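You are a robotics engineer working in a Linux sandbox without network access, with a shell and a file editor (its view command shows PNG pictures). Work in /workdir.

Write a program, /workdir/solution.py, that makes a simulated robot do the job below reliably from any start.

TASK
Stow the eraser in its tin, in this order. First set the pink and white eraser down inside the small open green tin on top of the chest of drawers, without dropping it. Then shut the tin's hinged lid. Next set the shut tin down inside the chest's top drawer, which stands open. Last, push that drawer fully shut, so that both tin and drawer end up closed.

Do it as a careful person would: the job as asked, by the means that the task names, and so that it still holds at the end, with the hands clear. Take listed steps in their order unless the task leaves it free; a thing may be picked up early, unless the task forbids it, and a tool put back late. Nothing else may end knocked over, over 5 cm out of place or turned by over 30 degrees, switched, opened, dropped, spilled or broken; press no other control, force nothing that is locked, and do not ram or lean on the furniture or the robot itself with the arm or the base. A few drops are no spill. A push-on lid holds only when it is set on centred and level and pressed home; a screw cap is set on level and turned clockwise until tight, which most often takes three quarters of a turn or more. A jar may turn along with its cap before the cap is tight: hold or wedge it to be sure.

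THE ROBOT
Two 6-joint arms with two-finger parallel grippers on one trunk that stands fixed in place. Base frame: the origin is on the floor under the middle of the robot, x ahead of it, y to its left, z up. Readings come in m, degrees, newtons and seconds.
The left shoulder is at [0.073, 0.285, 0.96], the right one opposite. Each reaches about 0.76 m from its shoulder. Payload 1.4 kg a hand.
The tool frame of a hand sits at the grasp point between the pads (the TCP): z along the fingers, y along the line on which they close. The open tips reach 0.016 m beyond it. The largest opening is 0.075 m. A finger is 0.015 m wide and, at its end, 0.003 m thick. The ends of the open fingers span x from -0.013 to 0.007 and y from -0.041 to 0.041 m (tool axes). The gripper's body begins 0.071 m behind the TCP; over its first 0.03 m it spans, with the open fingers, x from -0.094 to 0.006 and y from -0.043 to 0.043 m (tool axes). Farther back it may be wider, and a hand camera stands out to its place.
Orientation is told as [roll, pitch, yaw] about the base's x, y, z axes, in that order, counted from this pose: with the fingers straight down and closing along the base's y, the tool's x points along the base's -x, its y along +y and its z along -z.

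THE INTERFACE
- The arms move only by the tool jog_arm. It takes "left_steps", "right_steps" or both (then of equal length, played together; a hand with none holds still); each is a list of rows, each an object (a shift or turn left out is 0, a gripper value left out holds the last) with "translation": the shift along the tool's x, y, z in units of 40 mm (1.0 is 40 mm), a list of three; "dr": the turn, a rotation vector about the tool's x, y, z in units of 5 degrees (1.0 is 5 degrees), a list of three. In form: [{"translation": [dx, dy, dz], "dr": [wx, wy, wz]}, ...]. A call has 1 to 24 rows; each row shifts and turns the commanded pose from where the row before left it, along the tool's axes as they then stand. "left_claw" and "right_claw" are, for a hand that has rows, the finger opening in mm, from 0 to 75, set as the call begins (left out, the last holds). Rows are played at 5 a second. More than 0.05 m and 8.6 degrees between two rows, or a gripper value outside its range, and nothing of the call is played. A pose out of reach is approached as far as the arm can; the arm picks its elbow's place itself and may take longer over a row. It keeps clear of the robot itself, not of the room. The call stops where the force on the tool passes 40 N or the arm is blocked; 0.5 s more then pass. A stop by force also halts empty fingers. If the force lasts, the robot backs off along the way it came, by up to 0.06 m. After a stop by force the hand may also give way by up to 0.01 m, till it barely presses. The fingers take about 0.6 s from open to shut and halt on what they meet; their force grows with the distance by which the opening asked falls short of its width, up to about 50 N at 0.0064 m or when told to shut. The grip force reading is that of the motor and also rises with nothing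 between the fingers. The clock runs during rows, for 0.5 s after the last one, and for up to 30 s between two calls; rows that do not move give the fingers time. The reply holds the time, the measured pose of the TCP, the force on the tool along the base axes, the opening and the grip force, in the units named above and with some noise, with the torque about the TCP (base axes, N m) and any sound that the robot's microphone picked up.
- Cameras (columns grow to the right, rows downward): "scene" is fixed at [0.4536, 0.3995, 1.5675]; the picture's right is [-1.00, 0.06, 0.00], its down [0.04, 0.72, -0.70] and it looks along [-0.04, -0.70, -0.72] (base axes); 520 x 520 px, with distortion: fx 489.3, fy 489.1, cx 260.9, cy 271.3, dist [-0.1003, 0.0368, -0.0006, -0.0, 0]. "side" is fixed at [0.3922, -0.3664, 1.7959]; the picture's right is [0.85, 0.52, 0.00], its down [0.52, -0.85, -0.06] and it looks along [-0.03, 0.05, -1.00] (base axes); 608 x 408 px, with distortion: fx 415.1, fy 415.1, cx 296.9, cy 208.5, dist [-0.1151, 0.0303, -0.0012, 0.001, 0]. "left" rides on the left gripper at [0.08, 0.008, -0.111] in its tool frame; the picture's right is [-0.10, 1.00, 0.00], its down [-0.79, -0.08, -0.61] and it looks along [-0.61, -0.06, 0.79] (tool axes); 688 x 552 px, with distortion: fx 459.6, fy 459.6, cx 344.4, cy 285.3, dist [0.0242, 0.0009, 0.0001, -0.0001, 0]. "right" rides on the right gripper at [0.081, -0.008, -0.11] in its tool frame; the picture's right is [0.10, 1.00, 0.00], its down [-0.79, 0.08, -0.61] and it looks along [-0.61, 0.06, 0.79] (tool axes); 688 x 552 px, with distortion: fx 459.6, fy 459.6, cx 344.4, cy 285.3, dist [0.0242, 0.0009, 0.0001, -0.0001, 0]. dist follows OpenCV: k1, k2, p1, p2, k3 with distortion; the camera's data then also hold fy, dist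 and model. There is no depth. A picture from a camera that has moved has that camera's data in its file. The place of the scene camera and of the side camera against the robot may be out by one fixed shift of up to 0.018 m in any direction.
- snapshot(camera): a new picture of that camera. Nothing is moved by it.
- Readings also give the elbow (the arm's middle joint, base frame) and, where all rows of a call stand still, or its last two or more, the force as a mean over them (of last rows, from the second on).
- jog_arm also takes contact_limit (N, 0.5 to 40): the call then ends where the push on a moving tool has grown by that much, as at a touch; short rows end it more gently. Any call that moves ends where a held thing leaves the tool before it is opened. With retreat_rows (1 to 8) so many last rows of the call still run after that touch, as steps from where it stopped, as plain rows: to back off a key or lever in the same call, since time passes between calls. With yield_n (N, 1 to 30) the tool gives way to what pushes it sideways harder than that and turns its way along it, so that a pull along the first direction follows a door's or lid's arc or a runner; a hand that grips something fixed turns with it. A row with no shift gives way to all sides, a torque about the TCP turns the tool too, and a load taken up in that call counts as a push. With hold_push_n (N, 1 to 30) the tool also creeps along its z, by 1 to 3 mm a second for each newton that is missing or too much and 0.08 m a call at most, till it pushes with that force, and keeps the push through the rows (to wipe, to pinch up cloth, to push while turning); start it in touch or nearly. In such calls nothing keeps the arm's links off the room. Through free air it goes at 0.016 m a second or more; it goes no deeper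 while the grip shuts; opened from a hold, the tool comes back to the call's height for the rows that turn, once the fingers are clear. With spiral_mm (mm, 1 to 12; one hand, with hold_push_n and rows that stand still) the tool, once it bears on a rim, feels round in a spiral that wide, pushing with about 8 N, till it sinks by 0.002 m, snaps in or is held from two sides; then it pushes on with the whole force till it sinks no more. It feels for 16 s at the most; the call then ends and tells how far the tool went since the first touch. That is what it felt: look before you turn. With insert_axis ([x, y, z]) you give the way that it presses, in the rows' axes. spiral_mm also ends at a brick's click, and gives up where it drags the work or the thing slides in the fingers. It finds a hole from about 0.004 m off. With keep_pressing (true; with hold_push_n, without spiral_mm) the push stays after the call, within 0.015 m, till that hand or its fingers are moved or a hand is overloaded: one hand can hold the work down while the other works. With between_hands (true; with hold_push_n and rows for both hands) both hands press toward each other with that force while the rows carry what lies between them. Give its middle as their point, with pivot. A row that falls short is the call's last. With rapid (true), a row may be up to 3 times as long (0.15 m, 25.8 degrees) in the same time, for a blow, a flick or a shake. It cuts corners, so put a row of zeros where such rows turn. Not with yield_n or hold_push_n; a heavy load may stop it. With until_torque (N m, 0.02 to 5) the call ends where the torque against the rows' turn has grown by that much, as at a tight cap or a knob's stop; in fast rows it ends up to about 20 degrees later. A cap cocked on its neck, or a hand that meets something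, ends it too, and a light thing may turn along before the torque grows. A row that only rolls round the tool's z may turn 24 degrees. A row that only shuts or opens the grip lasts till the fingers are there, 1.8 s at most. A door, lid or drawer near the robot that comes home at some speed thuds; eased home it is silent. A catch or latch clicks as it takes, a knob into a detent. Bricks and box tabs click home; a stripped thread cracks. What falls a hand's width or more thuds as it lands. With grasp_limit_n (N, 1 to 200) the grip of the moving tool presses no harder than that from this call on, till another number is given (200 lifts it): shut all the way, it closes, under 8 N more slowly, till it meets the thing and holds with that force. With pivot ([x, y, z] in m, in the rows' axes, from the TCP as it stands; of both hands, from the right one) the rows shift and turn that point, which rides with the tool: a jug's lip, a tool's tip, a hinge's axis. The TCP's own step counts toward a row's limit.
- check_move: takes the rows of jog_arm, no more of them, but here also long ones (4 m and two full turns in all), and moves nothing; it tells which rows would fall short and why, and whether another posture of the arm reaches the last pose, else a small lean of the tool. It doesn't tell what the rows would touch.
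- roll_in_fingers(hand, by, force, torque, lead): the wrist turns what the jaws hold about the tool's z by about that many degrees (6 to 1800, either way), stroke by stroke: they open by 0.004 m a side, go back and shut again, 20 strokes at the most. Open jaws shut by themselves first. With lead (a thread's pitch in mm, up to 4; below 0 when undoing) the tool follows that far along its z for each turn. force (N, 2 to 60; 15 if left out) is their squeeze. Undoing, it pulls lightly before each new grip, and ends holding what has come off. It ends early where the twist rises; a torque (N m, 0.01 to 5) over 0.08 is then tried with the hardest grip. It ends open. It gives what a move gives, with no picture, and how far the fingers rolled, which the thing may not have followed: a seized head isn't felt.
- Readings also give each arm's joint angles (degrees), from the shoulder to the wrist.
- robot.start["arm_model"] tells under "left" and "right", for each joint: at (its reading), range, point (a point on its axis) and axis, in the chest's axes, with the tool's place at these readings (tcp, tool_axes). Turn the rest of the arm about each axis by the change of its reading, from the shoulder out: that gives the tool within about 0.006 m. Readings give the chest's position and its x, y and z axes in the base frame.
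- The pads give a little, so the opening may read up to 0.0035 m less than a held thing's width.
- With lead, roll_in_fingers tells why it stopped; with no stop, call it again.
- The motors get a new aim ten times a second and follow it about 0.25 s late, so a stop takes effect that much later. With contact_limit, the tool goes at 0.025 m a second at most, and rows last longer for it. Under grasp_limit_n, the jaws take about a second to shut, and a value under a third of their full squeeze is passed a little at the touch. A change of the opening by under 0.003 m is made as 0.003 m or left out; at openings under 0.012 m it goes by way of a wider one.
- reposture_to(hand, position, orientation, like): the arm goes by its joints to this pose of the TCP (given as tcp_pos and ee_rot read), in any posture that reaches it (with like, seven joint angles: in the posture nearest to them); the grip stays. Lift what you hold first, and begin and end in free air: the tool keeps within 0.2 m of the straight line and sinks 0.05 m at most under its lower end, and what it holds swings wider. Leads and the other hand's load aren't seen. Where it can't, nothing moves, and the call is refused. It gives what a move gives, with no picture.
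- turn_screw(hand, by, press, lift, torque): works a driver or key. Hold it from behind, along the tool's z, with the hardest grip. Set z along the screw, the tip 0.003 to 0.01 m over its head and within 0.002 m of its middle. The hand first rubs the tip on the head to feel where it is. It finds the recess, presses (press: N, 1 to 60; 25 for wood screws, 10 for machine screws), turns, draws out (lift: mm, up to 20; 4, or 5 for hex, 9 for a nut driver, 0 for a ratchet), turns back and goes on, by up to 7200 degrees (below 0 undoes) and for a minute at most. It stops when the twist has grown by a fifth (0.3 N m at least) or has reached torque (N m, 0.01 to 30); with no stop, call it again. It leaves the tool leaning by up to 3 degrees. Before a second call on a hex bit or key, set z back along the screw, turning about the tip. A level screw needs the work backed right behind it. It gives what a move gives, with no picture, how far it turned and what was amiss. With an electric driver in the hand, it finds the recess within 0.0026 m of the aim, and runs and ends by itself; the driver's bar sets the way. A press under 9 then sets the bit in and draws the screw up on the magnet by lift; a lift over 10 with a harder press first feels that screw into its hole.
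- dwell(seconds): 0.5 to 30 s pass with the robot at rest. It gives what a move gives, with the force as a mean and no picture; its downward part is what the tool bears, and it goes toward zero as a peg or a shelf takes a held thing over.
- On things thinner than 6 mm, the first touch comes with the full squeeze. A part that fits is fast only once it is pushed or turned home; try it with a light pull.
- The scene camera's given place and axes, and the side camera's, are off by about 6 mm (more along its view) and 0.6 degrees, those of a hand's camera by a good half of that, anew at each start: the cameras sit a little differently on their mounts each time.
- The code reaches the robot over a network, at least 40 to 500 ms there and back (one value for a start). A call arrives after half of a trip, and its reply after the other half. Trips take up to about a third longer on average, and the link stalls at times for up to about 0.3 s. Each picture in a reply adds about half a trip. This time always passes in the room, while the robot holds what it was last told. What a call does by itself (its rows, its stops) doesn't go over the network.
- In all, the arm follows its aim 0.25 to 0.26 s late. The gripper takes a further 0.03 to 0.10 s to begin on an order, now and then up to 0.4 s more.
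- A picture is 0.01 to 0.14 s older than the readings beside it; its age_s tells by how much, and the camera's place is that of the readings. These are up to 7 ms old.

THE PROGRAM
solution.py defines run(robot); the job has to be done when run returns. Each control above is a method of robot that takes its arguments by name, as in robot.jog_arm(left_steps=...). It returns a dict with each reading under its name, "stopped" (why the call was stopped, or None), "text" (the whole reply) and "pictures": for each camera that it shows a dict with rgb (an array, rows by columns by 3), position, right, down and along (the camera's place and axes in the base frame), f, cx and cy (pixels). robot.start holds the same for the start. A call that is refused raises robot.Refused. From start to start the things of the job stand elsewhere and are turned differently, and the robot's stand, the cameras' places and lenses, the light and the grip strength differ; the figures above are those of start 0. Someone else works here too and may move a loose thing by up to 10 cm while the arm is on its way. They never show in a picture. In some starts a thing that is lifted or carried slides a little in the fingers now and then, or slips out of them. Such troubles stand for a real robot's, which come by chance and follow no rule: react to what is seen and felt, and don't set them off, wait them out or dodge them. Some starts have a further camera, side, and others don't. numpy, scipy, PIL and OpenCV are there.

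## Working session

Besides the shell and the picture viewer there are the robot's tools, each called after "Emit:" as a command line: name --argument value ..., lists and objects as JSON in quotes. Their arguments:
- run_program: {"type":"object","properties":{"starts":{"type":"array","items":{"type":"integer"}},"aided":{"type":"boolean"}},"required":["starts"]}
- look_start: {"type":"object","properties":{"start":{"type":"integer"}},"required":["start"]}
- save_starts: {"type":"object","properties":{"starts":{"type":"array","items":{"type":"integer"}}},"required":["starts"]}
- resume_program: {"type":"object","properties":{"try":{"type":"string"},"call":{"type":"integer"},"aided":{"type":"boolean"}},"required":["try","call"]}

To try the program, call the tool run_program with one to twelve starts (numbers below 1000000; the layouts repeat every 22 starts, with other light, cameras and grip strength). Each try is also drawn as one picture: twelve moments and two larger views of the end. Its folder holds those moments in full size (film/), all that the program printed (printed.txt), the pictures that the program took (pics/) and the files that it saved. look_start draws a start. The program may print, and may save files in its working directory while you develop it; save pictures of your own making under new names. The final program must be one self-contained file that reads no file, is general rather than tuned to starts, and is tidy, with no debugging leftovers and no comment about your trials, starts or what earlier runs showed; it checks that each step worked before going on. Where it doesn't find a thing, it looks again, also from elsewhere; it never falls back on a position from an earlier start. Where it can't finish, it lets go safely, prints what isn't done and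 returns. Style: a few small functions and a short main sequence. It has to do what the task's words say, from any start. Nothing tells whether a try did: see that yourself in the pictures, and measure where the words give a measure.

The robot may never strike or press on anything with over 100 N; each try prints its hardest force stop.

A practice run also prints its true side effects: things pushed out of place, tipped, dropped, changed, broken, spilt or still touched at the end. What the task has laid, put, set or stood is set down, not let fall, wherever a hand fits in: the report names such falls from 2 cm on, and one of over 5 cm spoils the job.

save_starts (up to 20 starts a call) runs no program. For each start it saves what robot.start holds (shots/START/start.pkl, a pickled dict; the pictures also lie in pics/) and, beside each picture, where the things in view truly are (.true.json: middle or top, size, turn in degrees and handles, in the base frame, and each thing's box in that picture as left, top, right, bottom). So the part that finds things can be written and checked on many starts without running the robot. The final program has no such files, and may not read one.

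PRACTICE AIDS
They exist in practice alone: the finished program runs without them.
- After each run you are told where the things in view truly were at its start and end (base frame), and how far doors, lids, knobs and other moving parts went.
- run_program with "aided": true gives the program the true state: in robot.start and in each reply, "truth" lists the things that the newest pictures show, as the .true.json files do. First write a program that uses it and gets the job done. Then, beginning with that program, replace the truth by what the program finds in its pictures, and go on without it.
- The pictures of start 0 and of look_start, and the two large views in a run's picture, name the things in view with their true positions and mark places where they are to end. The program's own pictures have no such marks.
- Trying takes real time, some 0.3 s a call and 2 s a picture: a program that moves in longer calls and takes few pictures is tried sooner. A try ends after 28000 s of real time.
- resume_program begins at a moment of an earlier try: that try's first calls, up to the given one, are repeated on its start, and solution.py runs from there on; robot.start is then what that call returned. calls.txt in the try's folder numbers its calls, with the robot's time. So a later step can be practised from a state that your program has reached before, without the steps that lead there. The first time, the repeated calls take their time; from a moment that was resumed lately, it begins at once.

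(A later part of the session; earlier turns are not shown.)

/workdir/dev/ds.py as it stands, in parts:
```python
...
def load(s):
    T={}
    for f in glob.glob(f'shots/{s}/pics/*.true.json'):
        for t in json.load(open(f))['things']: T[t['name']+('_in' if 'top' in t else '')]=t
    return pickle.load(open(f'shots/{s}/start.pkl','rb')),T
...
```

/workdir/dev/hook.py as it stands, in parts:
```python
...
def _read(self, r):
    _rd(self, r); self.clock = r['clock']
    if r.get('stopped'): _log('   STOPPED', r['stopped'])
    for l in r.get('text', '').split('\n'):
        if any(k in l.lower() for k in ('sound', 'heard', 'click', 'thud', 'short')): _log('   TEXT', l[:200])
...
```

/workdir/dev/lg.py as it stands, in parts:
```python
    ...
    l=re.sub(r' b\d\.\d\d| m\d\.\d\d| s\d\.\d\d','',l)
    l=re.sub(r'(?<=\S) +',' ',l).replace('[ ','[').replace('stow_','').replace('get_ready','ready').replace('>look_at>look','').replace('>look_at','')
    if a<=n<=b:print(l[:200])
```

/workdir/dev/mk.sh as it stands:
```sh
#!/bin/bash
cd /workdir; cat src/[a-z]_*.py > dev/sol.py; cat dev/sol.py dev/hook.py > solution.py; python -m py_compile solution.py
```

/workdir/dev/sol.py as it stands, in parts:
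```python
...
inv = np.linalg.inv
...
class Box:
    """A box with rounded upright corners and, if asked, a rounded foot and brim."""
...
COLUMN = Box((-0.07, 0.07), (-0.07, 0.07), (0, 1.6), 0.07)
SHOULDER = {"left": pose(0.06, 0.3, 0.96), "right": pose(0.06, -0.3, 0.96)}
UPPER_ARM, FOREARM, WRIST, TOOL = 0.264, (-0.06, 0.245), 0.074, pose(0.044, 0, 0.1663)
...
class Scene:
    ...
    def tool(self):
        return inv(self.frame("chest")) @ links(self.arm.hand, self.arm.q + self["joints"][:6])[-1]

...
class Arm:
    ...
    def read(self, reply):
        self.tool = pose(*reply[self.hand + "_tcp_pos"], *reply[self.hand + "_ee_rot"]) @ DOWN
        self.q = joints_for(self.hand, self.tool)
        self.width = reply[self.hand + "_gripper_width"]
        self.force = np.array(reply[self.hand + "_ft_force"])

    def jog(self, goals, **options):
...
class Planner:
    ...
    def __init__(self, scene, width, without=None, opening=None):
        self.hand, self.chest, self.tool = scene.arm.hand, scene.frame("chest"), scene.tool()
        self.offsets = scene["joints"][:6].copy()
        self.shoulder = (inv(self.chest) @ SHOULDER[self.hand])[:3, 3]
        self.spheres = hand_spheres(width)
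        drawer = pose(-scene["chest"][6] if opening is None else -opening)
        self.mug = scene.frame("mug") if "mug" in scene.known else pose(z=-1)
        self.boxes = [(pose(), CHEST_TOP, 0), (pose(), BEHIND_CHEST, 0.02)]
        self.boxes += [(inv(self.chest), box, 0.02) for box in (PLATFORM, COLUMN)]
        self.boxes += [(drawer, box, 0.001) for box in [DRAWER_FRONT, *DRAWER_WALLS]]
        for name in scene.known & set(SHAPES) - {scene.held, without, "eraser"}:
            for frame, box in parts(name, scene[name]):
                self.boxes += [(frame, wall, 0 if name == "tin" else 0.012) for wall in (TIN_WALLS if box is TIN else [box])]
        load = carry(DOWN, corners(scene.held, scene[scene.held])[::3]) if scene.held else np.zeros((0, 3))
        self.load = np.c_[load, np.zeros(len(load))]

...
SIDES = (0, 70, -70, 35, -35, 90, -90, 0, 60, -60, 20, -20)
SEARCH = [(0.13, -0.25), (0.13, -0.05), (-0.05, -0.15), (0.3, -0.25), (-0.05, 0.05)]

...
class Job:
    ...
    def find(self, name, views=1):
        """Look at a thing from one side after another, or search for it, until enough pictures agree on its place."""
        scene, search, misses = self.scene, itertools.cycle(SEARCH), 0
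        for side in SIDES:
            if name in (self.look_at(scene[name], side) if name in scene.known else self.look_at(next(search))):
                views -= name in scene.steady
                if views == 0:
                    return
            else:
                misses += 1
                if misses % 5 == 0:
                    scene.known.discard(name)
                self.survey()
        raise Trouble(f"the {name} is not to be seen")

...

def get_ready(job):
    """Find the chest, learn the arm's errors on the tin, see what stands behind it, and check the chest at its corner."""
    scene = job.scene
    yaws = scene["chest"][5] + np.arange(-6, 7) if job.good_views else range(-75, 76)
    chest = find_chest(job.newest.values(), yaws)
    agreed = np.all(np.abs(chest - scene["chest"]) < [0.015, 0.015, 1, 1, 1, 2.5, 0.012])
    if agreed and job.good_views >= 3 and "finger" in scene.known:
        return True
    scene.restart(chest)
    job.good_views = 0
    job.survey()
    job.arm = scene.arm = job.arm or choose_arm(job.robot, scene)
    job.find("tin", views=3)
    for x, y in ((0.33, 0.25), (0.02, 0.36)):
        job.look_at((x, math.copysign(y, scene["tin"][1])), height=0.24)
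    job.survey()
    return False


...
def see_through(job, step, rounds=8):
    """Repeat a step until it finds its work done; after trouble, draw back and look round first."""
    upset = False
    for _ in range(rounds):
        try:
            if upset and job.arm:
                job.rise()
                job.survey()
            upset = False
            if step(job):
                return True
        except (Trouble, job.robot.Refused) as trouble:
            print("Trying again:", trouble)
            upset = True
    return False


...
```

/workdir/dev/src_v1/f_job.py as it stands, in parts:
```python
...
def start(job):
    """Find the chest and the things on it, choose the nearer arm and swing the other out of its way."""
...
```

Emit:
run_program --starts '[220,221,222,223,224,225,226,227,228,229,230,231]'

```text
start 220: the program ran to its end; ended at 164 s after 83 calls; force stops 0; side effects: none; picture: runs/022_start220/film.png
truly, at the start (base frame, m): eraser middle [0.369, -0.628, 0.806], turned 113.0 degrees; mint tin top [0.468, -0.501, 0.802], turned 14.0 degrees; mint tin lid middle [0.465, -0.465, 0.849], turned to 105.0 degrees (shut 0.0, open 105.0); mint tin middle [0.468, -0.501, 0.813], turned 4.0 degrees; top chest drawer inside top [0.5, -0.26, 0.653], turned -135.0 degrees; top chest drawer middle [0.458, -0.217, 0.679], slid to 0.17 (shut 0.0, open 0.343); face towel middle [0.636, -0.296, 0.803], its own corners [[0.841, -0.292, 0.803], [0.64, -0.1, 0.806], [0.44, -0.3, 0.803], [0.646, -0.491, 0.803]], 100% lying open
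truly, at the end (base frame, m): eraser middle [0.469, -0.371, 0.663], turned -137.0 degrees; mint tin top [0.471, -0.372, 0.654], turned 55.0 degrees; mint tin lid middle [0.471, -0.372, 0.683], turned to -0.0 degrees (shut 0.0, open 105.0); mint tin middle [0.471, -0.372, 0.666], turned 45.0 degrees; top chest drawer middle [0.578, -0.337, 0.679], slid to -0.0 (shut 0.0, open 0.343); face towel middle [0.636, -0.296, 0.803], its own corners [[0.841, -0.292, 0.803], [0.64, -0.1, 0.806], [0.44, -0.3, 0.803], [0.646, -0.491, 0.803]], 100% lying open; wash bowl middle [0.75, -0.064, 0.83], turned 135.0 degrees; hairbrush middle [0.756, -0.247, 0.673], turned -135.0 degrees; second chest drawer middle [0.577, -0.337, 0.515], slid to 0.0 (shut 0.0, open 0.343); stapler middle [0.622, -0.552, 0.816], turned 145.0 degrees; stapler arm middle [0.621, -0.551, 0.841], turned to -0.0 degrees (shut 0.0, open 9.0); paint box middle [0.891, -0.254, 0.808], turned -135.0 degrees
truly, parts that move: mint tin lid turns from 0 (shut) to 105 (open) degrees: 105 at the start, -0 to 105 on the way, -0 at the end; top chest drawer slides from 0 (shut) to 343 (open) mm: 170 at the start, 0 to 170 on the way, -0 at the end; stapler arm turns from 0 (shut) to 9 (open) degrees: -0 at the start, -0 to -0 on the way, -0 at the end; second chest drawer slides from 0 (shut) to 343 (open) mm: 0 at the start, 0 to 0 on the way, 0 at the end; third chest drawer slides from 0 (shut) to 343 (open) mm: 0 at the start, 0 to 0 on the way, 0 at the end
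Done: the eraser is in the shut tin, and the tin in the shut drawer.

start 221: the program ran to its end; ended at 165 s after 80 calls; force stops 0; side effects: none; picture: runs/022_start221/film.png
truly, at the start (base frame, m): eraser middle [0.622, -0.345, 0.806], turned -56.0 degrees; mint tin top [0.533, -0.24, 0.802], turned 176.0 degrees; mint tin lid middle [0.524, -0.275, 0.849], turned to 105.0 degrees (shut 0.0, open 105.0); mint tin middle [0.533, -0.24, 0.813], turned 166.0 degrees; top chest drawer inside top [0.537, -0.03, 0.653], turned -90.0 degrees; top chest drawer middle [0.477, -0.03, 0.679], slid to 0.17 (shut 0.0, open 0.343); wash bowl middle [0.575, 0.285, 0.83], turned 180.0 degrees; hairbrush middle [0.538, 0.16, 0.673], turned -90.0 degrees; face towel middle [0.66, 0.04, 0.803], its own corners [[0.801, 0.188, 0.803], [0.524, 0.182, 0.806], [0.523, -0.101, 0.803], [0.804, -0.091, 0.803]], 100% lying open
truly, at the end (base frame, m): eraser middle [0.597, -0.131, 0.663], turned -87.0 degrees; mint tin top [0.598, -0.129, 0.654], turned 100.0 degrees; mint tin lid middle [0.598, -0.129, 0.683], turned to -0.0 degrees (shut 0.0, open 105.0); mint tin middle [0.598, -0.129, 0.666], turned 90.0 degrees; top chest drawer middle [0.647, -0.03, 0.679], slid to -0.0 (shut 0.0, open 0.343); face towel middle [0.66, 0.04, 0.803], its own corners [[0.801, 0.188, 0.803], [0.524, 0.182, 0.806], [0.523, -0.101, 0.803], [0.804, -0.091, 0.803]], 100% lying open; wash bowl middle [0.575, 0.285, 0.83], turned 180.0 degrees; hairbrush middle [0.709, 0.16, 0.673], turned -90.0 degrees; stapler middle [0.83, -0.15, 0.816], turned -170.0 degrees; second chest drawer middle [0.647, -0.03, 0.515], slid to 0.0 (shut 0.0, open 0.343); stapler arm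 middle [0.829, -0.151, 0.841], turned to -0.0 degrees (shut 0.0, open 9.0)
truly, parts that move: mint tin lid turns from 0 (shut) to 105 (open) degrees: 105 at the start, -0 to 105 on the way, -0 at the end; top chest drawer slides from 0 (shut) to 343 (open) mm: 170 at the start, 0 to 170 on the way, -0 at the end; stapler arm turns from 0 (shut) to 9 (open) degrees: -0 at the start, -0 to -0 on the way, -0 at the end; second chest drawer slides from 0 (shut) to 343 (open) mm: 0 at the start, 0 to 0 on the way, 0 at the end
Done: the eraser is in the shut tin, and the tin in the shut drawer.

start 222: the program ran to its end; ended at 172 s after 81 calls; force stops 0; side effects: none; picture: runs/022_start222/film.png
truly, at the start (base frame, m): eraser middle [0.368, -0.706, 0.806], turned 171.0 degrees; mint tin top [0.429, -0.55, 0.802], turned -9.0 degrees; mint tin lid middle [0.44, -0.516, 0.849], turned to 105.0 degrees (shut 0.0, open 105.0); mint tin middle [0.429, -0.55, 0.813], turned -19.0 degrees; top chest drawer inside top [0.5, -0.33, 0.653], turned -135.0 degrees; top chest drawer middle [0.458, -0.288, 0.679], slid to 0.17 (shut 0.0, open 0.343); mug middle [0.502, -0.742, 0.847], turned 165.0 degrees
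truly, at the end (base frame, m): eraser middle [0.501, -0.409, 0.663], turned -136.0 degrees; mint tin top [0.503, -0.408, 0.654], turned 55.0 degrees; mint tin lid middle [0.503, -0.408, 0.683], turned to -0.0 degrees (shut 0.0, open 105.0); mint tin middle [0.503, -0.408, 0.666], turned 45.0 degrees; top chest drawer middle [0.578, -0.408, 0.679], slid to -0.0 (shut 0.0, open 0.343); face towel middle [0.636, -0.367, 0.803], its own corners [[0.841, -0.362, 0.803], [0.64, -0.171, 0.806], [0.44, -0.371, 0.803], [0.646, -0.562, 0.803]], 100% lying open; wash bowl middle [0.75, -0.134, 0.83], turned 135.0 degrees; hairbrush middle [0.756, -0.317, 0.673], turned -135.0 degrees; stapler middle [0.622, -0.622, 0.816], turned 145.0 degrees; second chest drawer middle [0.577, -0.408, 0.515], slid to 0.0 (shut 0.0, open 0.343); stapler arm middle [0.621, -0.621, 0.841], turned to -0.0 degrees (shut 0.0, open 9.0)
truly, parts that move: mint tin lid turns from 0 (shut) to 105 (open) degrees: 105 at the start, -0 to 105 on the way, -0 at the end; top chest drawer slides from 0 (shut) to 343 (open) mm: 170 at the start, 0 to 170 on the way, -0 at the end; stapler arm turns from 0 (shut) to 9 (open) degrees: -0 at the start, -0 to -0 on the way, -0 at the end; second chest drawer slides from 0 (shut) to 343 (open) mm: 0 at the start, 0 to 0 on the way, 0 at the end
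Done: the eraser is in the shut tin, and the tin in the shut drawer.

start 223: the program ran to its end; ended at 176 s after 89 calls; force stops 0; side effects: none; picture: runs/022_start223/film.png
truly, at the start (base frame, m): eraser middle [0.405, -0.48, 0.806], turned 80.0 degrees; mint tin top [0.449, -0.35, 0.802], turned 151.0 degrees; mint tin lid middle [0.427, -0.378, 0.849], turned to 105.0 degrees (shut 0.0, open 105.0); mint tin middle [0.449, -0.35, 0.813], turned 141.0 degrees; top chest drawer inside top [0.571, -0.189, 0.653], turned -135.0 degrees; top chest drawer middle [0.528, -0.147, 0.679], slid to 0.17 (shut 0.0, open 0.343); mug middle [0.573, -0.601, 0.847], turned 165.0 degrees
truly, at the end (base frame, m): eraser middle [0.541, -0.301, 0.663], turned -135.0 degrees; mint tin top [0.542, -0.301, 0.654], turned -125.0 degrees; mint tin lid middle [0.542, -0.301, 0.683], turned to -0.0 degrees (shut 0.0, open 105.0); mint tin middle [0.542, -0.301, 0.666], turned -135.0 degrees; top chest drawer middle [0.649, -0.267, 0.679], slid to -0.0 (shut 0.0, open 0.343); face towel middle [0.707, -0.226, 0.803], its own corners [[0.912, -0.221, 0.803], [0.711, -0.029, 0.806], [0.51, -0.229, 0.803], [0.716, -0.421, 0.803]], 100% lying open; wash bowl middle [0.82, 0.007, 0.83], turned 135.0 degrees; hairbrush middle [0.827, -0.176, 0.673], turned -135.0 degrees; second chest drawer middle [0.648, -0.266, 0.515], slid to 0.0 (shut 0.0, open 0.343); stapler middle [0.693, -0.481, 0.816], turned 145.0 degrees; stapler arm middle [0.692, -0.48, 0.841], turned to -0.0 degrees (shut 0.0, open 9.0); paint box middle [0.961, -0.184, 0.808], turned -135.0 degrees
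truly, parts that move: mint tin lid turns from 0 (shut) to 105 (open) degrees: 105 at the start, -0 to 105 on the way, -0 at the end; top chest drawer slides from 0 (shut) to 343 (open) mm: 170 at the start, 0 to 170 on the way, -0 at the end; stapler arm turns from 0 (shut) to 9 (open) degrees: -0 at the start, -0 to -0 on the way, -0 at the end; second chest drawer slides from 0 (shut) to 343 (open) mm: 0 at the start, 0 to 0 on the way, 0 at the end; third chest drawer slides from 0 (shut) to 343 (open) mm: 0 at the start, 0 to 0 on the way, 0 at the end
Done: the eraser is in the shut tin, and the tin in the shut drawer.

start 224: the program ran to its end; ended at 177 s after 81 calls; force stops 0; side effects: none; picture: runs/022_start224/film.png
truly, at the start (base frame, m): eraser middle [0.464, -0.478, 0.806], turned 16.0 degrees; mint tin top [0.578, -0.429, 0.802], turned -30.0 degrees; mint tin lid middle [0.602, -0.401, 0.849], turned to 105.0 degrees (shut 0.0, open 105.0); mint tin middle [0.578, -0.429, 0.813], turned -40.0 degrees; top chest drawer inside top [0.571, -0.26, 0.653], turned -135.0 degrees; top chest drawer middle [0.528, -0.217, 0.679], slid to 0.17 (shut 0.0, open 0.343)
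truly, at the end (base frame, m): eraser middle [0.538, -0.373, 0.663], turned 45.0 degrees; mint tin top [0.539, -0.375, 0.654], turned 55.0 degrees; mint tin lid middle [0.539, -0.375, 0.683], turned to -0.0 degrees (shut 0.0, open 105.0); mint tin middle [0.539, -0.375, 0.666], turned 45.0 degrees; top chest drawer middle [0.649, -0.337, 0.679], slid to -0.0 (shut 0.0, open 0.343); face towel middle [0.707, -0.296, 0.803], its own corners [[0.912, -0.292, 0.803], [0.711, -0.1, 0.806], [0.51, -0.3, 0.803], [0.716, -0.491, 0.803]], 100% lying open; wash bowl middle [0.82, -0.064, 0.83], turned 135.0 degrees; hairbrush middle [0.827, -0.247, 0.673], turned -135.0 degrees; stapler middle [0.693, -0.552, 0.816], turned 145.0 degrees; second chest drawer middle [0.648, -0.337, 0.515], slid to 0.0 (shut 0.0, open 0.343); stapler arm middle [0.692, -0.551, 0.841], turned to -0.0 degrees (shut 0.0, open 9.0)
truly, parts that move: mint tin lid turns from 0 (shut) to 105 (open) degrees: 105 at the start, -0 to 105 on the way, -0 at the end; top chest drawer slides from 0 (shut) to 343 (open) mm: 170 at the start, -0 to 170 on the way, -0 at the end; stapler arm turns from 0 (shut) to 9 (open) degrees: -0 at the start, -0 to -0 on the way, -0 at the end; second chest drawer slides from 0 (shut) to 343 (open) mm: 0 at the start, 0 to 0 on the way, 0 at the end; third chest drawer slides from 0 (shut) to 343 (open) mm: 0 at the start, 0 to 0 on the way, 0 at the end
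Done: the eraser is in the shut tin, and the tin in the shut drawer.

start 225: the program ran to its end; ended at 159 s after 80 calls; force stops 0; side effects: none; picture: runs/022_start225/film.png
truly, at the start (base frame, m): eraser middle [0.272, -0.674, 0.806], turned -82.0 degrees; mint tin top [0.233, -0.501, 0.802], turned 80.0 degrees; mint tin lid middle [0.2, -0.488, 0.849], turned to 105.0 degrees (shut 0.0, open 105.0); mint tin middle [0.233, -0.501, 0.813], turned 70.0 degrees; top chest drawer inside top [0.429, -0.33, 0.653], turned -135.0 degrees; top chest drawer middle [0.387, -0.288, 0.679], slid to 0.17 (shut 0.0, open 0.343); mug middle [0.431, -0.742, 0.847], turned 165.0 degrees
truly, at the end (base frame, m): eraser middle [0.435, -0.406, 0.663], turned 47.0 degrees; mint tin top [0.435, -0.405, 0.654], turned -125.0 degrees; mint tin lid middle [0.435, -0.405, 0.683], turned to -0.0 degrees (shut 0.0, open 105.0); mint tin middle [0.435, -0.405, 0.666], turned -135.0 degrees; top chest drawer middle [0.507, -0.408, 0.679], slid to -0.0 (shut 0.0, open 0.343); face towel middle [0.566, -0.367, 0.803], its own corners [[0.771, -0.362, 0.803], [0.57, -0.171, 0.806], [0.369, -0.371, 0.803], [0.575, -0.562, 0.803]], 100% lying open; wash bowl middle [0.679, -0.134, 0.83], turned 135.0 degrees; hairbrush middle [0.685, -0.317, 0.673], turned -135.0 degrees; second chest drawer middle [0.507, -0.408, 0.515], slid to 0.0 (shut 0.0, open 0.343); stapler middle [0.552, -0.622, 0.816], turned 145.0 degrees; paint box middle [0.82, -0.325, 0.808], turned -135.0 degrees; stapler arm middle [0.55, -0.621, 0.841], turned to -0.0 degrees (shut 0.0, open 9.0)
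truly, parts that move: mint tin lid turns from 0 (shut) to 105 (open) degrees: 105 at the start, -0 to 105 on the way, -0 at the end; top chest drawer slides from 0 (shut) to 343 (open) mm: 170 at the start, 0 to 170 on the way, -0 at the end; stapler arm turns from 0 (shut) to 9 (open) degrees: -0 at the start, -0 to -0 on the way, -0 at the end; second chest drawer slides from 0 (shut) to 343 (open) mm: 0 at the start, 0 to 0 on the way, 0 at the end
Done: the eraser is in the shut tin, and the tin in the shut drawer.

start 226: the program ran to its end; ended at 175 s after 84 calls; force stops 0; side effects: none; picture: runs/022_start226/film.png
truly, at the start (base frame, m): eraser middle [0.354, -0.647, 0.806], turned -16.0 degrees; mint tin top [0.491, -0.533, 0.802], turned 139.0 degrees; mint tin lid middle [0.463, -0.556, 0.849], turned to 105.0 degrees (shut 0.0, open 105.0); mint tin middle [0.491, -0.533, 0.813], turned 129.0 degrees; top chest drawer inside top [0.571, -0.33, 0.653], turned -135.0 degrees; top chest drawer middle [0.528, -0.288, 0.679], slid to 0.17 (shut 0.0, open 0.343)
truly, at the end (base frame, m): eraser middle [0.538, -0.441, 0.663], turned 46.0 degrees; mint tin lid middle [0.538, -0.442, 0.683], turned to -0.0 degrees (shut 0.0, open 105.0); mint tin middle [0.538, -0.442, 0.666], turned -135.0 degrees; top chest drawer middle [0.649, -0.408, 0.679], slid to -0.0 (shut 0.0, open 0.343); face towel middle [0.707, -0.367, 0.803], its own corners [[0.912, -0.362, 0.803], [0.711, -0.171, 0.806], [0.51, -0.371, 0.803], [0.716, -0.562, 0.803]], 100% lying open; wash bowl middle [0.82, -0.134, 0.83], turned 135.0 degrees; hairbrush middle [0.827, -0.318, 0.673], turned -135.0 degrees; stapler middle [0.693, -0.622, 0.816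], turned 145.0 degrees; second chest drawer middle [0.648, -0.408, 0.515], slid to 0.0 (shut 0.0, open 0.343); stapler arm middle [0.692, -0.621, 0.841], turned to -0.0 degrees (shut 0.0, open 9.0)
truly, parts that move: mint tin lid turns from 0 (shut) to 105 (open) degrees: 105 at the start, -0 to 105 on the way, -0 at the end; top chest drawer slides from 0 (shut) to 343 (open) mm: 170 at the start, 0 to 170 on the way, -0 at the end; stapler arm turns from 0 (shut) to 9 (open) degrees: -0 at the start, -0 to -0 on the way, -0 at the end; second chest drawer slides from 0 (shut) to 343 (open) mm: 0 at the start, 0 to 0 on the way, 0 at the end; third chest drawer slides from 0 (shut) to 343 (open) mm: 0 at the start, 0 to 0 on the way, 0 at the end
Done: the eraser is in the shut tin, and the tin in the shut drawer.

start 227: the program ran to its end; ended at 189 s after 88 calls; force stops 0; side effects: none; picture: runs/022_start227/film.png
truly, at the start (base frame, m): eraser middle [0.621, -0.328, 0.806], turned -126.0 degrees; mint tin top [0.517, -0.232, 0.802], turned 7.0 degrees; mint tin lid middle [0.519, -0.196, 0.849], turned to 105.0 degrees (shut 0.0, open 105.0); mint tin middle [0.517, -0.232, 0.813], turned -3.0 degrees; top chest drawer inside top [0.537, -0.03, 0.653], turned -90.0 degrees; top chest drawer middle [0.477, -0.03, 0.679], slid to 0.17 (shut 0.0, open 0.343); face towel middle [0.66, 0.04, 0.803], its own corners [[0.801, 0.188, 0.803], [0.524, 0.182, 0.806], [0.523, -0.101, 0.803], [0.804, -0.091, 0.803]], 100% lying open; hairbrush middle [0.538, 0.16, 0.673], turned -90.0 degrees; wash bowl middle [0.575, 0.285, 0.83], turned 180.0 degrees
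truly, at the end (base frame, m): eraser middle [0.598, -0.131, 0.663], turned -90.0 degrees; mint tin top [0.598, -0.132, 0.654], turned 100.0 degrees; mint tin lid middle [0.598, -0.132, 0.683], turned to -0.0 degrees (shut 0.0, open 105.0); mint tin middle [0.598, -0.132, 0.666], turned 90.0 degrees; top chest drawer middle [0.647, -0.03, 0.679], slid to -0.0 (shut 0.0, open 0.343); face towel middle [0.66, 0.04, 0.803], its own corners [[0.801, 0.188, 0.803], [0.524, 0.182, 0.806], [0.523, -0.101, 0.803], [0.804, -0.091, 0.803]], 100% lying open; wash bowl middle [0.575, 0.285, 0.83], turned 180.0 degrees; hairbrush middle [0.709, 0.16, 0.673], turned -90.0 degrees; stapler middle [0.83, -0.15, 0.816], turned -170.0 degrees; second chest drawer middle [0.647, -0.03, 0.515], slid to 0.0 (shut 0.0, open 0.343); stapler arm middle [0.829, -0.151, 0.841], turned to -0.0 degrees (shut 0.0, open 9.0); paint box middle [0.81, 0.25, 0.808], turned -90.0 degrees
truly, parts that move: mint tin lid turns from 0 (shut) to 105 (open) degrees: 105 at the start, -0 to 105 on the way, -0 at the end; top chest drawer slides from 0 (shut) to 343 (open) mm: 170 at the start, 0 to 170 on the way, -0 at the end; stapler arm turns from 0 (shut) to 9 (open) degrees: -0 at the start, -0 to -0 on the way, -0 at the end; second chest drawer slides from 0 (shut) to 343 (open) mm: 0 at the start, 0 to 0 on the way, 0 at the end; third chest drawer slides from 0 (shut) to 343 (open) mm: 0 at the start, 0 to 0 on the way, 0 at the end
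Done: the eraser is in the shut tin, and the tin in the shut drawer.

start 228: the program ran to its end; ended at 190 s after 83 calls; force stops 0; side effects: none; picture: runs/022_start228/film.png
truly, at the start (base frame, m): eraser middle [0.539, -0.257, 0.806], turned 49.0 degrees; mint tin top [0.533, -0.143, 0.802], turned 173.0 degrees; mint tin lid middle [0.522, -0.178, 0.849], turned to 105.0 degrees (shut 0.0, open 105.0); mint tin middle [0.533, -0.143, 0.813], turned 163.0 degrees; top chest drawer inside top [0.537, -0.03, 0.653], turned -90.0 degrees; top chest drawer middle [0.477, -0.03, 0.679], slid to 0.17 (shut 0.0, open 0.343); wash bowl middle [0.575, 0.285, 0.83], turned 180.0 degrees; hairbrush middle [0.538, 0.16, 0.673], turned -90.0 degrees; face towel middle [0.66, 0.04, 0.803], its own corners [[0.801, 0.188, 0.803], [0.524, 0.182, 0.806], [0.523, -0.101, 0.803], [0.804, -0.091, 0.803]], 100% lying open
truly, at the end (base frame, m): eraser middle [0.597, -0.129, 0.663], turned -88.0 degrees; mint tin lid middle [0.598, -0.13, 0.683], turned to -0.0 degrees (shut 0.0, open 105.0); mint tin middle [0.598, -0.13, 0.666], turned 91.0 degrees; top chest drawer middle [0.647, -0.03, 0.679], slid to -0.0 (shut 0.0, open 0.343); face towel middle [0.66, 0.04, 0.803], its own corners [[0.801, 0.188, 0.803], [0.524, 0.182, 0.806], [0.523, -0.101, 0.803], [0.804, -0.091, 0.803]], 100% lying open; wash bowl middle [0.575, 0.285, 0.83], turned 180.0 degrees; hairbrush middle [0.709, 0.16, 0.673], turned -90.0 degrees; stapler middle [0.83, -0.15, 0.816], turned -170.0 degrees; second chest drawer middle [0.647, -0.03, 0.515], slid to 0.0 (shut 0.0, open 0.343); stapler arm middle [0.829, -0.151, 0.841], turned to -0.0 degrees (shut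 0.0, open 9.0)
truly, parts that move: mint tin lid turns from 0 (shut) to 105 (open) degrees: 105 at the start, -0 to 105 on the way, -0 at the end; top chest drawer slides from 0 (shut) to 343 (open) mm: 170 at the start, 0 to 170 on the way, -0 at the end; stapler arm turns from 0 (shut) to 9 (open) degrees: -0 at the start, -0 to -0 on the way, -0 at the end; second chest drawer slides from 0 (shut) to 343 (open) mm: 0 at the start, 0 to 0 on the way, 0 at the end
Done: the eraser is in the shut tin, and the tin in the shut drawer.

start 229: the program ran to its end; ended at 216 s after 119 calls; force stops 0; side effects: none; picture: runs/022_start229/film.png
truly, at the start (base frame, m): eraser middle [0.313, -0.6, 0.806], turned -100.0 degrees; mint tin top [0.411, -0.373, 0.802], turned -106.0 degrees; mint tin lid middle [0.443, -0.388, 0.849], turned to 105.0 degrees (shut 0.0, open 105.0); mint tin middle [0.411, -0.373, 0.813], turned -116.0 degrees; top chest drawer inside top [0.5, -0.26, 0.653], turned -135.0 degrees; top chest drawer middle [0.458, -0.217, 0.679], slid to 0.17 (shut 0.0, open 0.343); mug middle [0.502, -0.672, 0.847], turned 165.0 degrees
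truly, at the end (base frame, m): eraser middle [0.47, -0.374, 0.663], turned -135.0 degrees; mint tin top [0.471, -0.373, 0.654], turned -125.0 degrees; mint tin lid middle [0.471, -0.373, 0.683], turned to -0.0 degrees (shut 0.0, open 105.0); mint tin middle [0.471, -0.373, 0.666], turned -135.0 degrees; top chest drawer middle [0.578, -0.337, 0.679], slid to -0.0 (shut 0.0, open 0.343); face towel middle [0.636, -0.296, 0.803], its own corners [[0.841, -0.292, 0.803], [0.64, -0.1, 0.806], [0.44, -0.3, 0.803], [0.646, -0.491, 0.803]], 100% lying open; wash bowl middle [0.75, -0.064, 0.83], turned 135.0 degrees; hairbrush middle [0.756, -0.247, 0.673], turned -135.0 degrees; second chest drawer middle [0.577, -0.337, 0.515], slid to 0.0 (shut 0.0, open 0.343); stapler middle [0.622, -0.552, 0.816], turned 145.0 degrees; stapler arm middle [0.621, -0.551, 0.841], turned to -0.0 degrees (shut 0.0, open 9.0)
truly, parts that move: mint tin lid turns from 0 (shut) to 105 (open) degrees: 105 at the start, -0 to 105 on the way, -0 at the end; top chest drawer slides from 0 (shut) to 343 (open) mm: 170 at the start, 0 to 170 on the way, -0 at the end; stapler arm turns from 0 (shut) to 9 (open) degrees: -0 at the start, -0 to -0 on the way, -0 at the end; second chest drawer slides from 0 (shut) to 343 (open) mm: 0 at the start, 0 to 0 on the way, 0 at the end; third chest drawer slides from 0 (shut) to 343 (open) mm: 0 at the start, 0 to 0 on the way, 0 at the end
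Done: the eraser is in the shut tin, and the tin in the shut drawer.

start 230: the program ran to its end; ended at 174 s after 85 calls; force stops 0; side effects: none; picture: runs/022_start230/film.png
truly, at the start (base frame, m): eraser middle [0.525, -0.379, 0.806], turned 107.0 degrees; mint tin top [0.548, -0.201, 0.802], turned 20.0 degrees; mint tin lid middle [0.542, -0.166, 0.849], turned to 105.0 degrees (shut 0.0, open 105.0); mint tin middle [0.548, -0.201, 0.813], turned 10.0 degrees; top chest drawer inside top [0.537, -0.03, 0.653], turned -90.0 degrees; top chest drawer middle [0.477, -0.03, 0.679], slid to 0.17 (shut 0.0, open 0.343); wash bowl middle [0.575, 0.285, 0.83], turned 180.0 degrees; hairbrush middle [0.538, 0.16, 0.673], turned -90.0 degrees; face towel middle [0.66, 0.04, 0.803], its own corners [[0.801, 0.188, 0.803], [0.524, 0.182, 0.806], [0.523, -0.101, 0.803], [0.804, -0.091, 0.803]], 100% lying open
truly, at the end (base frame, m): eraser middle [0.593, -0.133, 0.663], turned -90.0 degrees; mint tin lid middle [0.593, -0.131, 0.683], turned to -0.0 degrees (shut 0.0, open 105.0); mint tin middle [0.593, -0.131, 0.666], turned 90.0 degrees; top chest drawer middle [0.647, -0.03, 0.679], slid to -0.0 (shut 0.0, open 0.343); face towel middle [0.66, 0.04, 0.803], its own corners [[0.801, 0.188, 0.803], [0.524, 0.182, 0.806], [0.523, -0.101, 0.803], [0.804, -0.091, 0.803]], 100% lying open; wash bowl middle [0.575, 0.285, 0.83], turned 180.0 degrees; hairbrush middle [0.709, 0.16, 0.673], turned -90.0 degrees; stapler middle [0.83, -0.15, 0.816], turned -170.0 degrees; second chest drawer middle [0.647, -0.03, 0.515], slid to 0.0 (shut 0.0, open 0.343); stapler arm middle [0.829, -0.151, 0.841], turned to -0.0 degrees (shut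 0.0, open 9.0)
truly, parts that move: mint tin lid turns from 0 (shut) to 105 (open) degrees: 105 at the start, -0 to 105 on the way, -0 at the end; top chest drawer slides from 0 (shut) to 343 (open) mm: 170 at the start, 0 to 170 on the way, -0 at the end; stapler arm turns from 0 (shut) to 9 (open) degrees: -0 at the start, -0 to -0 on the way, -0 at the end; second chest drawer slides from 0 (shut) to 343 (open) mm: 0 at the start, 0 to 0 on the way, 0 at the end; third chest drawer slides from 0 (shut) to 343 (open) mm: 0 at the start, 0 to 0 on the way, 0 at the end
Done: the eraser is in the shut tin, and the tin in the shut drawer.

start 231: the program ran to its end; ended at 171 s after 87 calls; force stops 0; side effects: none; picture: runs/022_start231/film.png
truly, at the start (base frame, m): eraser middle [0.28, -0.628, 0.806], turned -147.0 degrees; mint tin top [0.487, -0.489, 0.802], turned 174.0 degrees; mint tin lid middle [0.477, -0.523, 0.849], turned to 105.0 degrees (shut 0.0, open 105.0); mint tin middle [0.487, -0.489, 0.813], turned 164.0 degrees; top chest drawer inside top [0.5, -0.33, 0.653], turned -135.0 degrees; top chest drawer middle [0.458, -0.288, 0.679], slid to 0.17 (shut 0.0, open 0.343); mug middle [0.502, -0.742, 0.847], turned 165.0 degrees
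truly, at the end (base frame, m): eraser middle [0.511, -0.406, 0.663], turned 44.0 degrees; mint tin lid middle [0.51, -0.406, 0.683], turned to -0.0 degrees (shut 0.0, open 105.0); mint tin middle [0.51, -0.406, 0.666], turned -135.0 degrees; top chest drawer middle [0.578, -0.408, 0.679], slid to -0.0 (shut 0.0, open 0.343); face towel middle [0.636, -0.367, 0.803], its own corners [[0.841, -0.362, 0.803], [0.64, -0.171, 0.806], [0.44, -0.371, 0.803], [0.646, -0.562, 0.803]], 100% lying open; wash bowl middle [0.75, -0.134, 0.83], turned 135.0 degrees; hairbrush middle [0.756, -0.318, 0.673], turned -135.0 degrees; stapler middle [0.622, -0.622, 0.816], turned 145.0 degrees; second chest drawer middle [0.577, -0.408, 0.515], slid to 0.0 (shut 0.0, open 0.343); stapler arm middle [0.621, -0.621, 0.841], turned to -0.0 degrees (shut 0.0, open 9.0)
truly, parts that move: mint tin lid turns from 0 (shut) to 105 (open) degrees: 105 at the start, -0 to 105 on the way, -0 at the end; top chest drawer slides from 0 (shut) to 343 (open) mm: 170 at the start, 0 to 170 on the way, -0 at the end; stapler arm turns from 0 (shut) to 9 (open) degrees: -0 at the start, -0 to -0 on the way, -0 at the end; second chest drawer slides from 0 (shut) to 343 (open) mm: 0 at the start, 0 to 0 on the way, 0 at the end; third chest drawer slides from 0 (shut) to 343 (open) mm: 0 at the start, 0 to 0 on the way, 0 at the end
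Done: the eraser is in the shut tin, and the tin in the shut drawer.
```

```bash
cd /workdir; grep "^PIC\|^CHEST" runs/022_start229/log.txt | cut -c1-110 | sed 's/get_ready/r/; s/>look_at>look//; s/stow_//' | head -42 | tail -36; for d in runs/022*; do echo ${d:14} $(grep "MOV shut_lid>press" $d/log.txt | sed 's/.*err \[\([^]]*\)\] F \[\([^]]*\)\].*/\1 \2/' | awk '{printf "e%s/F%s ", $3, $6}') "|" $(grep "MOV shut_drawer>press" $d/log.txt | sed 's/.*err \[\([^]]*\)\] F \[\([^]]*\)\].*/\1 \2/' | awk '{printf "e%s/F%s ", $1, $4}'); done
```

```text
PIC 6 scene r>find>survey 0.7s seen c steady c 0 c82/94
PIC 7 side r>find>survey 1.2s seen c steady c 0 c132/140
PIC 8 scene r>find>survey 0.2s seen c steady c 0 c80/93
PIC 9 side r>find>survey 0.3s seen c steady c 0 c136/143
PIC 10 scene r>find>survey 0.3s seen c steady c 0 c81/94
PIC 11 side r>find>survey 0.5s seen c steady c 0 c136/142
PIC 12 right r>find 0.5s seen ct steady ct 11 t138/148 c62/62
PIC 13 right r>find 0.8s seen ct steady ct 8 t144/151 c31/32
PIC 14 right r 0.2s seen c steady c 1 c13/15
PIC 15 right r 0.2s seen e steady e 3 e43/45 c4/8
PIC 16 scene r>survey 0.2s seen c steady c 0 c86/95
PIC 17 side r>survey 0.5s seen cet steady cet 4 e13/14 t32/35 c136/139
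CHEST ['scene', 'side', 'right'] [450.0 -230.0 800.0|0.0 0.0 -45.4|170.0] diff [43.6 43.3 0.0|0.0 0.0 0.0|-0.3
PIC 18 scene r>survey 0.7s seen c steady c 0 c92/100
PIC 19 side r>survey 0.8s seen cet steady c 2 e13/14 t33/35 c142/143
PIC 20 scene r>find>survey 0.5s seen c steady c 0 c95/109
PIC 21 side r>find>survey 0.5s seen c steady c 0 c142/146
PIC 22 scene r>find>survey 0.2s seen c steady c 0 c96/108
PIC 23 side r>find>survey 0.6s seen c steady c 0 c142/146
PIC 24 scene r>find>survey 0.2s seen c steady c 0 c94/107
PIC 25 side r>find>survey 0.6s seen c steady c 0 c143/147
PIC 26 right r>find 0.6s seen ct steady ct 4 f104/120 t142/159 c34/34
PIC 27 scene r>find>survey 0.1s seen c steady c 0 c91/102
PIC 28 side r>find>survey 0.2s seen c steady c 0 c148/150
PIC 29 scene r>find>survey 0.2s seen c steady c 0 c93/103
PIC 30 side r>find>survey 0.2s seen c steady c 0 c147/148
PIC 31 scene r>find>survey 0.1s seen c steady c 0 c95/105
PIC 32 side r>find>survey 0.4s seen c steady c 0 c147/148
PIC 33 right r>find 0.3s seen ct steady ct 5 t145/149 c61/61
PIC 34 right r>find 0.3s seen ct steady ct 4 t148/159 c33/33
PIC 35 right r 0.2s seen c steady c 1 c31/34
PIC 36 right r 0.2s seen cet steady cet 7 e42/43 t69/80 c92/96
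PIC 37 scene r>survey 0.2s seen c steady c 0 c92/101
PIC 38 side r>survey 0.4s seen cet steady cet 2 e13/13 t35/36 c155/157
CHEST ['scene', 'side', 'right'] [450.0 -225.0 800.0|0.0 0.0 -45.5|165.0] diff [-1.1 2.2 0.0|0.0 0.0 0.0|-5.6]
PIC 39 right eraser>pick_up>look 0.2s seen ce steady ce 6 e85/86 c19/19
220 e6.5/F2.7 e11.1/F7. | e-0.1/F-1.1 e-4.7/F-4.9 e-9.4/F-7.
221 e5.1/F4.1 e9.8/F4.5 | e-0.7/F-5.9 e-5.3/F-7.8 e-9.7/F-10.5
222 e6.5/F6.5 e11./F9.1 | e-0.2/F-1.4 e-4.4/F-6.3 e-9./F-8.7
223 e5.1/F5.7 e9.9/F7.1 | e0.4/F1.2 e-3.2/F-2. e-7.3/F-2.1
224 e6.6/F1.1 e11./F5.8 | e-3.7/F-3.8 e-8.1/F-5.6
225 e4.8/F6. e9.5/F9.3 | e-0.2/F-1.3 e-3.7/F-4.5 e-8.3/F-7.6
226 e5.6/F4.3 e11.2/F-0.9 | e0.3/F-3.8 e-4.4/F-5.2 e-8.9/F-9.1
227 e7.2/F2.5 | e-1./F-4. e-5.5/F-7. e-10.1/F-8.8
228 e5.6/F-0.7 e10.7/F1.4 | e-1.1/F-2.5 e-5.5/F-6.8 e-10.1/F-8.9
229 e6.6/F8.6 e11.1/F11.5 | e-0.4/F-2.3 e-5.2/F-5.6 e-9.8/F-6.8
230 e6.8/F3.7 e11.4/F6.5 | e0.2/F-3.9 e-4.3/F-6.7 e-8.7/F-9.3
231 e5.5/F1.6 e9.5/F3.8 | e-1.5/F-2.3 e-5.8/F-6.3 e-10.4/F-9.2
```

```bash
cd /workdir; cp -r src dev/src_022; python - <<'E'
import sys;sys.path.insert(0,'dev');from sub import sub
sub('a_geom.py',('''SHOULDER = {"left"''','''PARKED_ARM = Box((0, 0.42), (-0.08, 0.08), (0, 0.3))
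SHOULDER = {"left"'''))
sub('e_arm.py',('''        self.force = np.array(reply[self.hand + "_ft_force"])
''',''),
('''        self.boxes += [(drawer, box, 0.001)''','''        self.boxes += [(inv(self.chest) @ place, PARKED_ARM, 0) for hand, place in SHOULDER.items() if hand != self.hand]
        self.boxes += [(drawer, box, 0.001)'''))
sub('g_job.py',('SEARCH = [(0.13, -0.25), (0.13, -0.05), (-0.05, -0.15), (0.3, -0.25), (-0.05, 0.05)]','SEARCH = list(itertools.product((-0.05, 0.13, 0.31), (-0.27, -0.09, 0.09, 0.27)))'),
('''        scene, search, misses = self.scene, itertools.cycle(SEARCH), 0
''','''        scene, misses = self.scene, 0
        search = itertools.cycle(sorted(SEARCH, key=lambda point: math.dist(point, scene.tool()[:2, 3])))
'''),('except (Trouble, job.robot.Refused) as trouble:','except (Trouble, job.robot.Refused, ValueError, cv2.error) as trouble:'))
h=open('dev/hook.py').read()
h=h.replace("self.clock = r['clock']","self.clock = r['clock']; self.force = np.array(r[self.hand + '_ft_force'])")
open('dev/hook.py','w').write(h)
E
bash dev/mk.sh; awk 'length>120{print FILENAME": "FNR": "length}' src/*.py | wc -l;  awk 'length>125{print FILENAME":"FNR": "$0}' src/*.py; python -m pyflakes dev/sol.py 2>&1 | head -3; python - <<'E'
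import pickle,glob,numpy as np
R=np.array([[*d['left_tcp_pos'],*d['right_tcp_pos']] for d in (pickle.load(open(f,'rb')) for f in glob.glob('/workdir/shots/*/start.pkl'))])
print(np.unique((R*20).round()/20,axis=0))
E
```

```text
28
src/c_match.py:66:     inside, outside, top = (np.log(sample(picture.rgb, pixels)[0] + 4) for pixels in (rim + 2 * inward[end], rim - 2 * inward[end], spots))
src/d_scene.py:203:             return np.concatenate([np.sum((picture.pixels(place_points(frames[name], part, points)) - found) * inward, axis=1)
src/e_arm.py:116:         if q is None or np.any(np.abs(q - self.offsets - JOINT_RANGE.mean(axis=0)) > np.ptp(JOINT_RANGE, axis=0) / 2 - margin):
src/f_plans.py:31:         tool = resting(name, in_hand, scene.frame("tin") @ pose(0, -aside, TIN_FLOOR, yaw=yaw) @ pose(roll=roll, pitch=pitch))
src/f_plans.py:46:     options = [(20 * abs(y + 0.12) + 2 * abs(pitch) + 2 * abs(roll), y, yaw, pitch, roll) for y in np.arange(-0.25, 0.01, 0.05)
src/f_plans.py:90:         cost, tool = choose([(abs(pitch) / 3 + 1.5 * abs(roll), yaw, pitch, roll) for yaw in (0, 180) for roll in range(-16, 17, 4)], 0)
src/f_plans.py:141:                                              lambda tilt: [pushing(opening - ahead, y, spin, tilt) for ahead in (0, 0.001)], 0.004)
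python3.13: No module named pyflakes
[[ 0.25 -0.05  1.    0.15 -0.55  1.  ]
 [ 0.25 -0.05  1.    0.15 -0.55  1.05]
 [ 0.25 -0.05  1.    0.25 -0.35  1.  ]
 [ 0.25 -0.05  1.    0.25 -0.3   1.  ]
 [ 0.25 -0.05  1.    0.3  -0.45  1.  ]
 [ 0.25 -0.05  1.    0.3  -0.4   1.  ]
 [ 0.25 -0.05  1.    0.3  -0.3   1.  ]
 [ 0.25 -0.    1.    0.1  -0.65  1.  ]
 [ 0.25 -0.    1.    0.15 -0.55  1.  ]
 [ 0.25 -0.    1.    0.15 -0.55  1.05]
 [ 0.25  0.    1.    0.2  -0.5   1.  ]
 [ 0.25 -0.    1.    0.25 -0.4   1.  ]
 [ 0.25 -0.    1.    0.25 -0.35  1.  ]
 [ 0.25 -0.    1.    0.25 -0.3   1.  ]
 [ 0.25 -0.    1.    0.3  -0.45  1.  ]
 [ 0.25 -0.    1.    0.3  -0.4   1.  ]
 [ 0.25 -0.    1.    0.3  -0.4   1.05]
 [ 0.25 -0.    1.    0.3  -0.35  1.  ]
 [ 0.25  0.    1.    0.3  -0.3   1.  ]
 [ 0.25 -0.    1.    0.35 -0.4   1.  ]
 [ 0.25  0.05  1.    0.2  -0.5   1.  ]
 [ 0.25  0.05  1.    0.2  -0.5   1.05]
 [ 0.25  0.05  1.    0.25 -0.5   1.  ]
 [ 0.25  0.05  1.    0.25 -0.5   1.05]
 [ 0.25  0.05  1.    0.3  -0.25  1.  ]
 [ 0.25  0.05  1.    0.3  -0.25  1.05]
 [ 0.25  0.05  1.    0.3  -0.15  1.  ]
 [ 0.25  0.05  1.    0.3  -0.15  1.05]
 [ 0.25  0.05  1.    0.35 -0.3   1.  ]
 [ 0.25  0.1   1.    0.2  -0.5   1.  ]
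 [ 0.25  0.1   1.    0.25 -0.5   1.  ]
 [ 0.25  0.1   1.05  0.25 -0.1   1.  ]
 [ 0.3  -0.05  1.    0.15 -0.55  1.  ]
 [ 0.3   0.1   1.    0.25 -0.5   1.  ]
 [ 0.3   0.15  1.    0.25 -0.05  1.  ]
 [ 0.3   0.15  1.    0.3  -0.1   1.  ]
 [ 0.3   0.25  1.    0.25 -0.05  1.  ]
 [ 0.3   0.25  1.    0.25 -0.    1.  ]
 [ 0.3   0.3   1.    0.15 -0.55  1.  ]
 [ 0.3   0.3   1.    0.25 -0.35  1.  ]
 [ 0.3   0.3   1.    0.25 -0.3   1.  ]
 [ 0.3   0.3   1.    0.25  0.    1.  ]
 [ 0.3   0.3   1.    0.3  -0.45  1.  ]
 [ 0.3   0.3   1.    0.3  -0.4   1.  ]
 [ 0.3   0.3   1.    0.3  -0.35  1.  ]
 [ 0.3   0.3   1.    0.3  -0.3   1.  ]
 [ 0.3   0.3   1.05  0.15 -0.55  1.05]
 [ 0.35  0.2   1.    0.25 -0.05  1.  ]
 [ 0.35  0.35  1.    0.25 -0.    1.  ]]
```

```bash
cd /workdir; ls; ls src dev; wc -l src/*.py; bash dev/mk.sh; awk 'length>120 {print FILENAME": "FNR": "length}' src/*.py
```

```text
__pycache__
dev
pics
runs
shots
solution.py
src
start0
dev:
allc.py
base.py
crops.py
cs.py
dbg.py
ds.py
fault.py
fing.py
fing2.py
fing3.py
fit.py
gt.pkl
gt.py
gt2.pkl
gt2.py
hook.py
jumps.py
k1.py
lag.py
lay.py
lg.py
lidc.py
m0.png
m1.png
m2.png
m3.png
mk.sh
mock.py
mont.py
ov.py
r1.txt
r2.txt
rect.py
replay.py
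slides.py
sol.py
src_011
src_019
src_022
src_v1
sub.py
summ.py
t_c2.py
t_c3.py
t_chest.py
t_fing.py
t_fixed.py
t_hand.py
t_mug.py
t_plan.py
tr.py
v.py

src:
a_geom.py
b_vision.py
c_match.py
d_scene.py
e_arm.py
f_plans.py
g_job.py
  185 src/a_geom.py
  122 src/b_vision.py
  121 src/c_match.py
  264 src/d_scene.py
  186 src/e_arm.py
  145 src/f_plans.py
  326 src/g_job.py
 1349 total
src/a_geom.py: 121: 123
src/b_vision.py: 58: 123
src/b_vision.py: 85: 121
src/b_vision.py: 90: 121
src/c_match.py: 22: 121
src/c_match.py: 43: 122
src/c_match.py: 66: 139
src/c_match.py: 71: 123
src/d_scene.py: 6: 122
src/d_scene.py: 117: 121
src/d_scene.py: 122: 125
src/d_scene.py: 162: 122
src/d_scene.py: 198: 121
src/d_scene.py: 203: 126
src/e_arm.py: 105: 121
src/e_arm.py: 109: 125
src/e_arm.py: 116: 127
src/e_arm.py: 161: 122
src/f_plans.py: 24: 121
src/f_plans.py: 31: 126
src/f_plans.py: 46: 127
src/f_plans.py: 90: 136
src/f_plans.py: 104: 124
src/f_plans.py: 132: 122
src/f_plans.py: 141: 131
src/g_job.py: 86: 125
src/g_job.py: 116: 121
src/g_job.py: 196: 122
```

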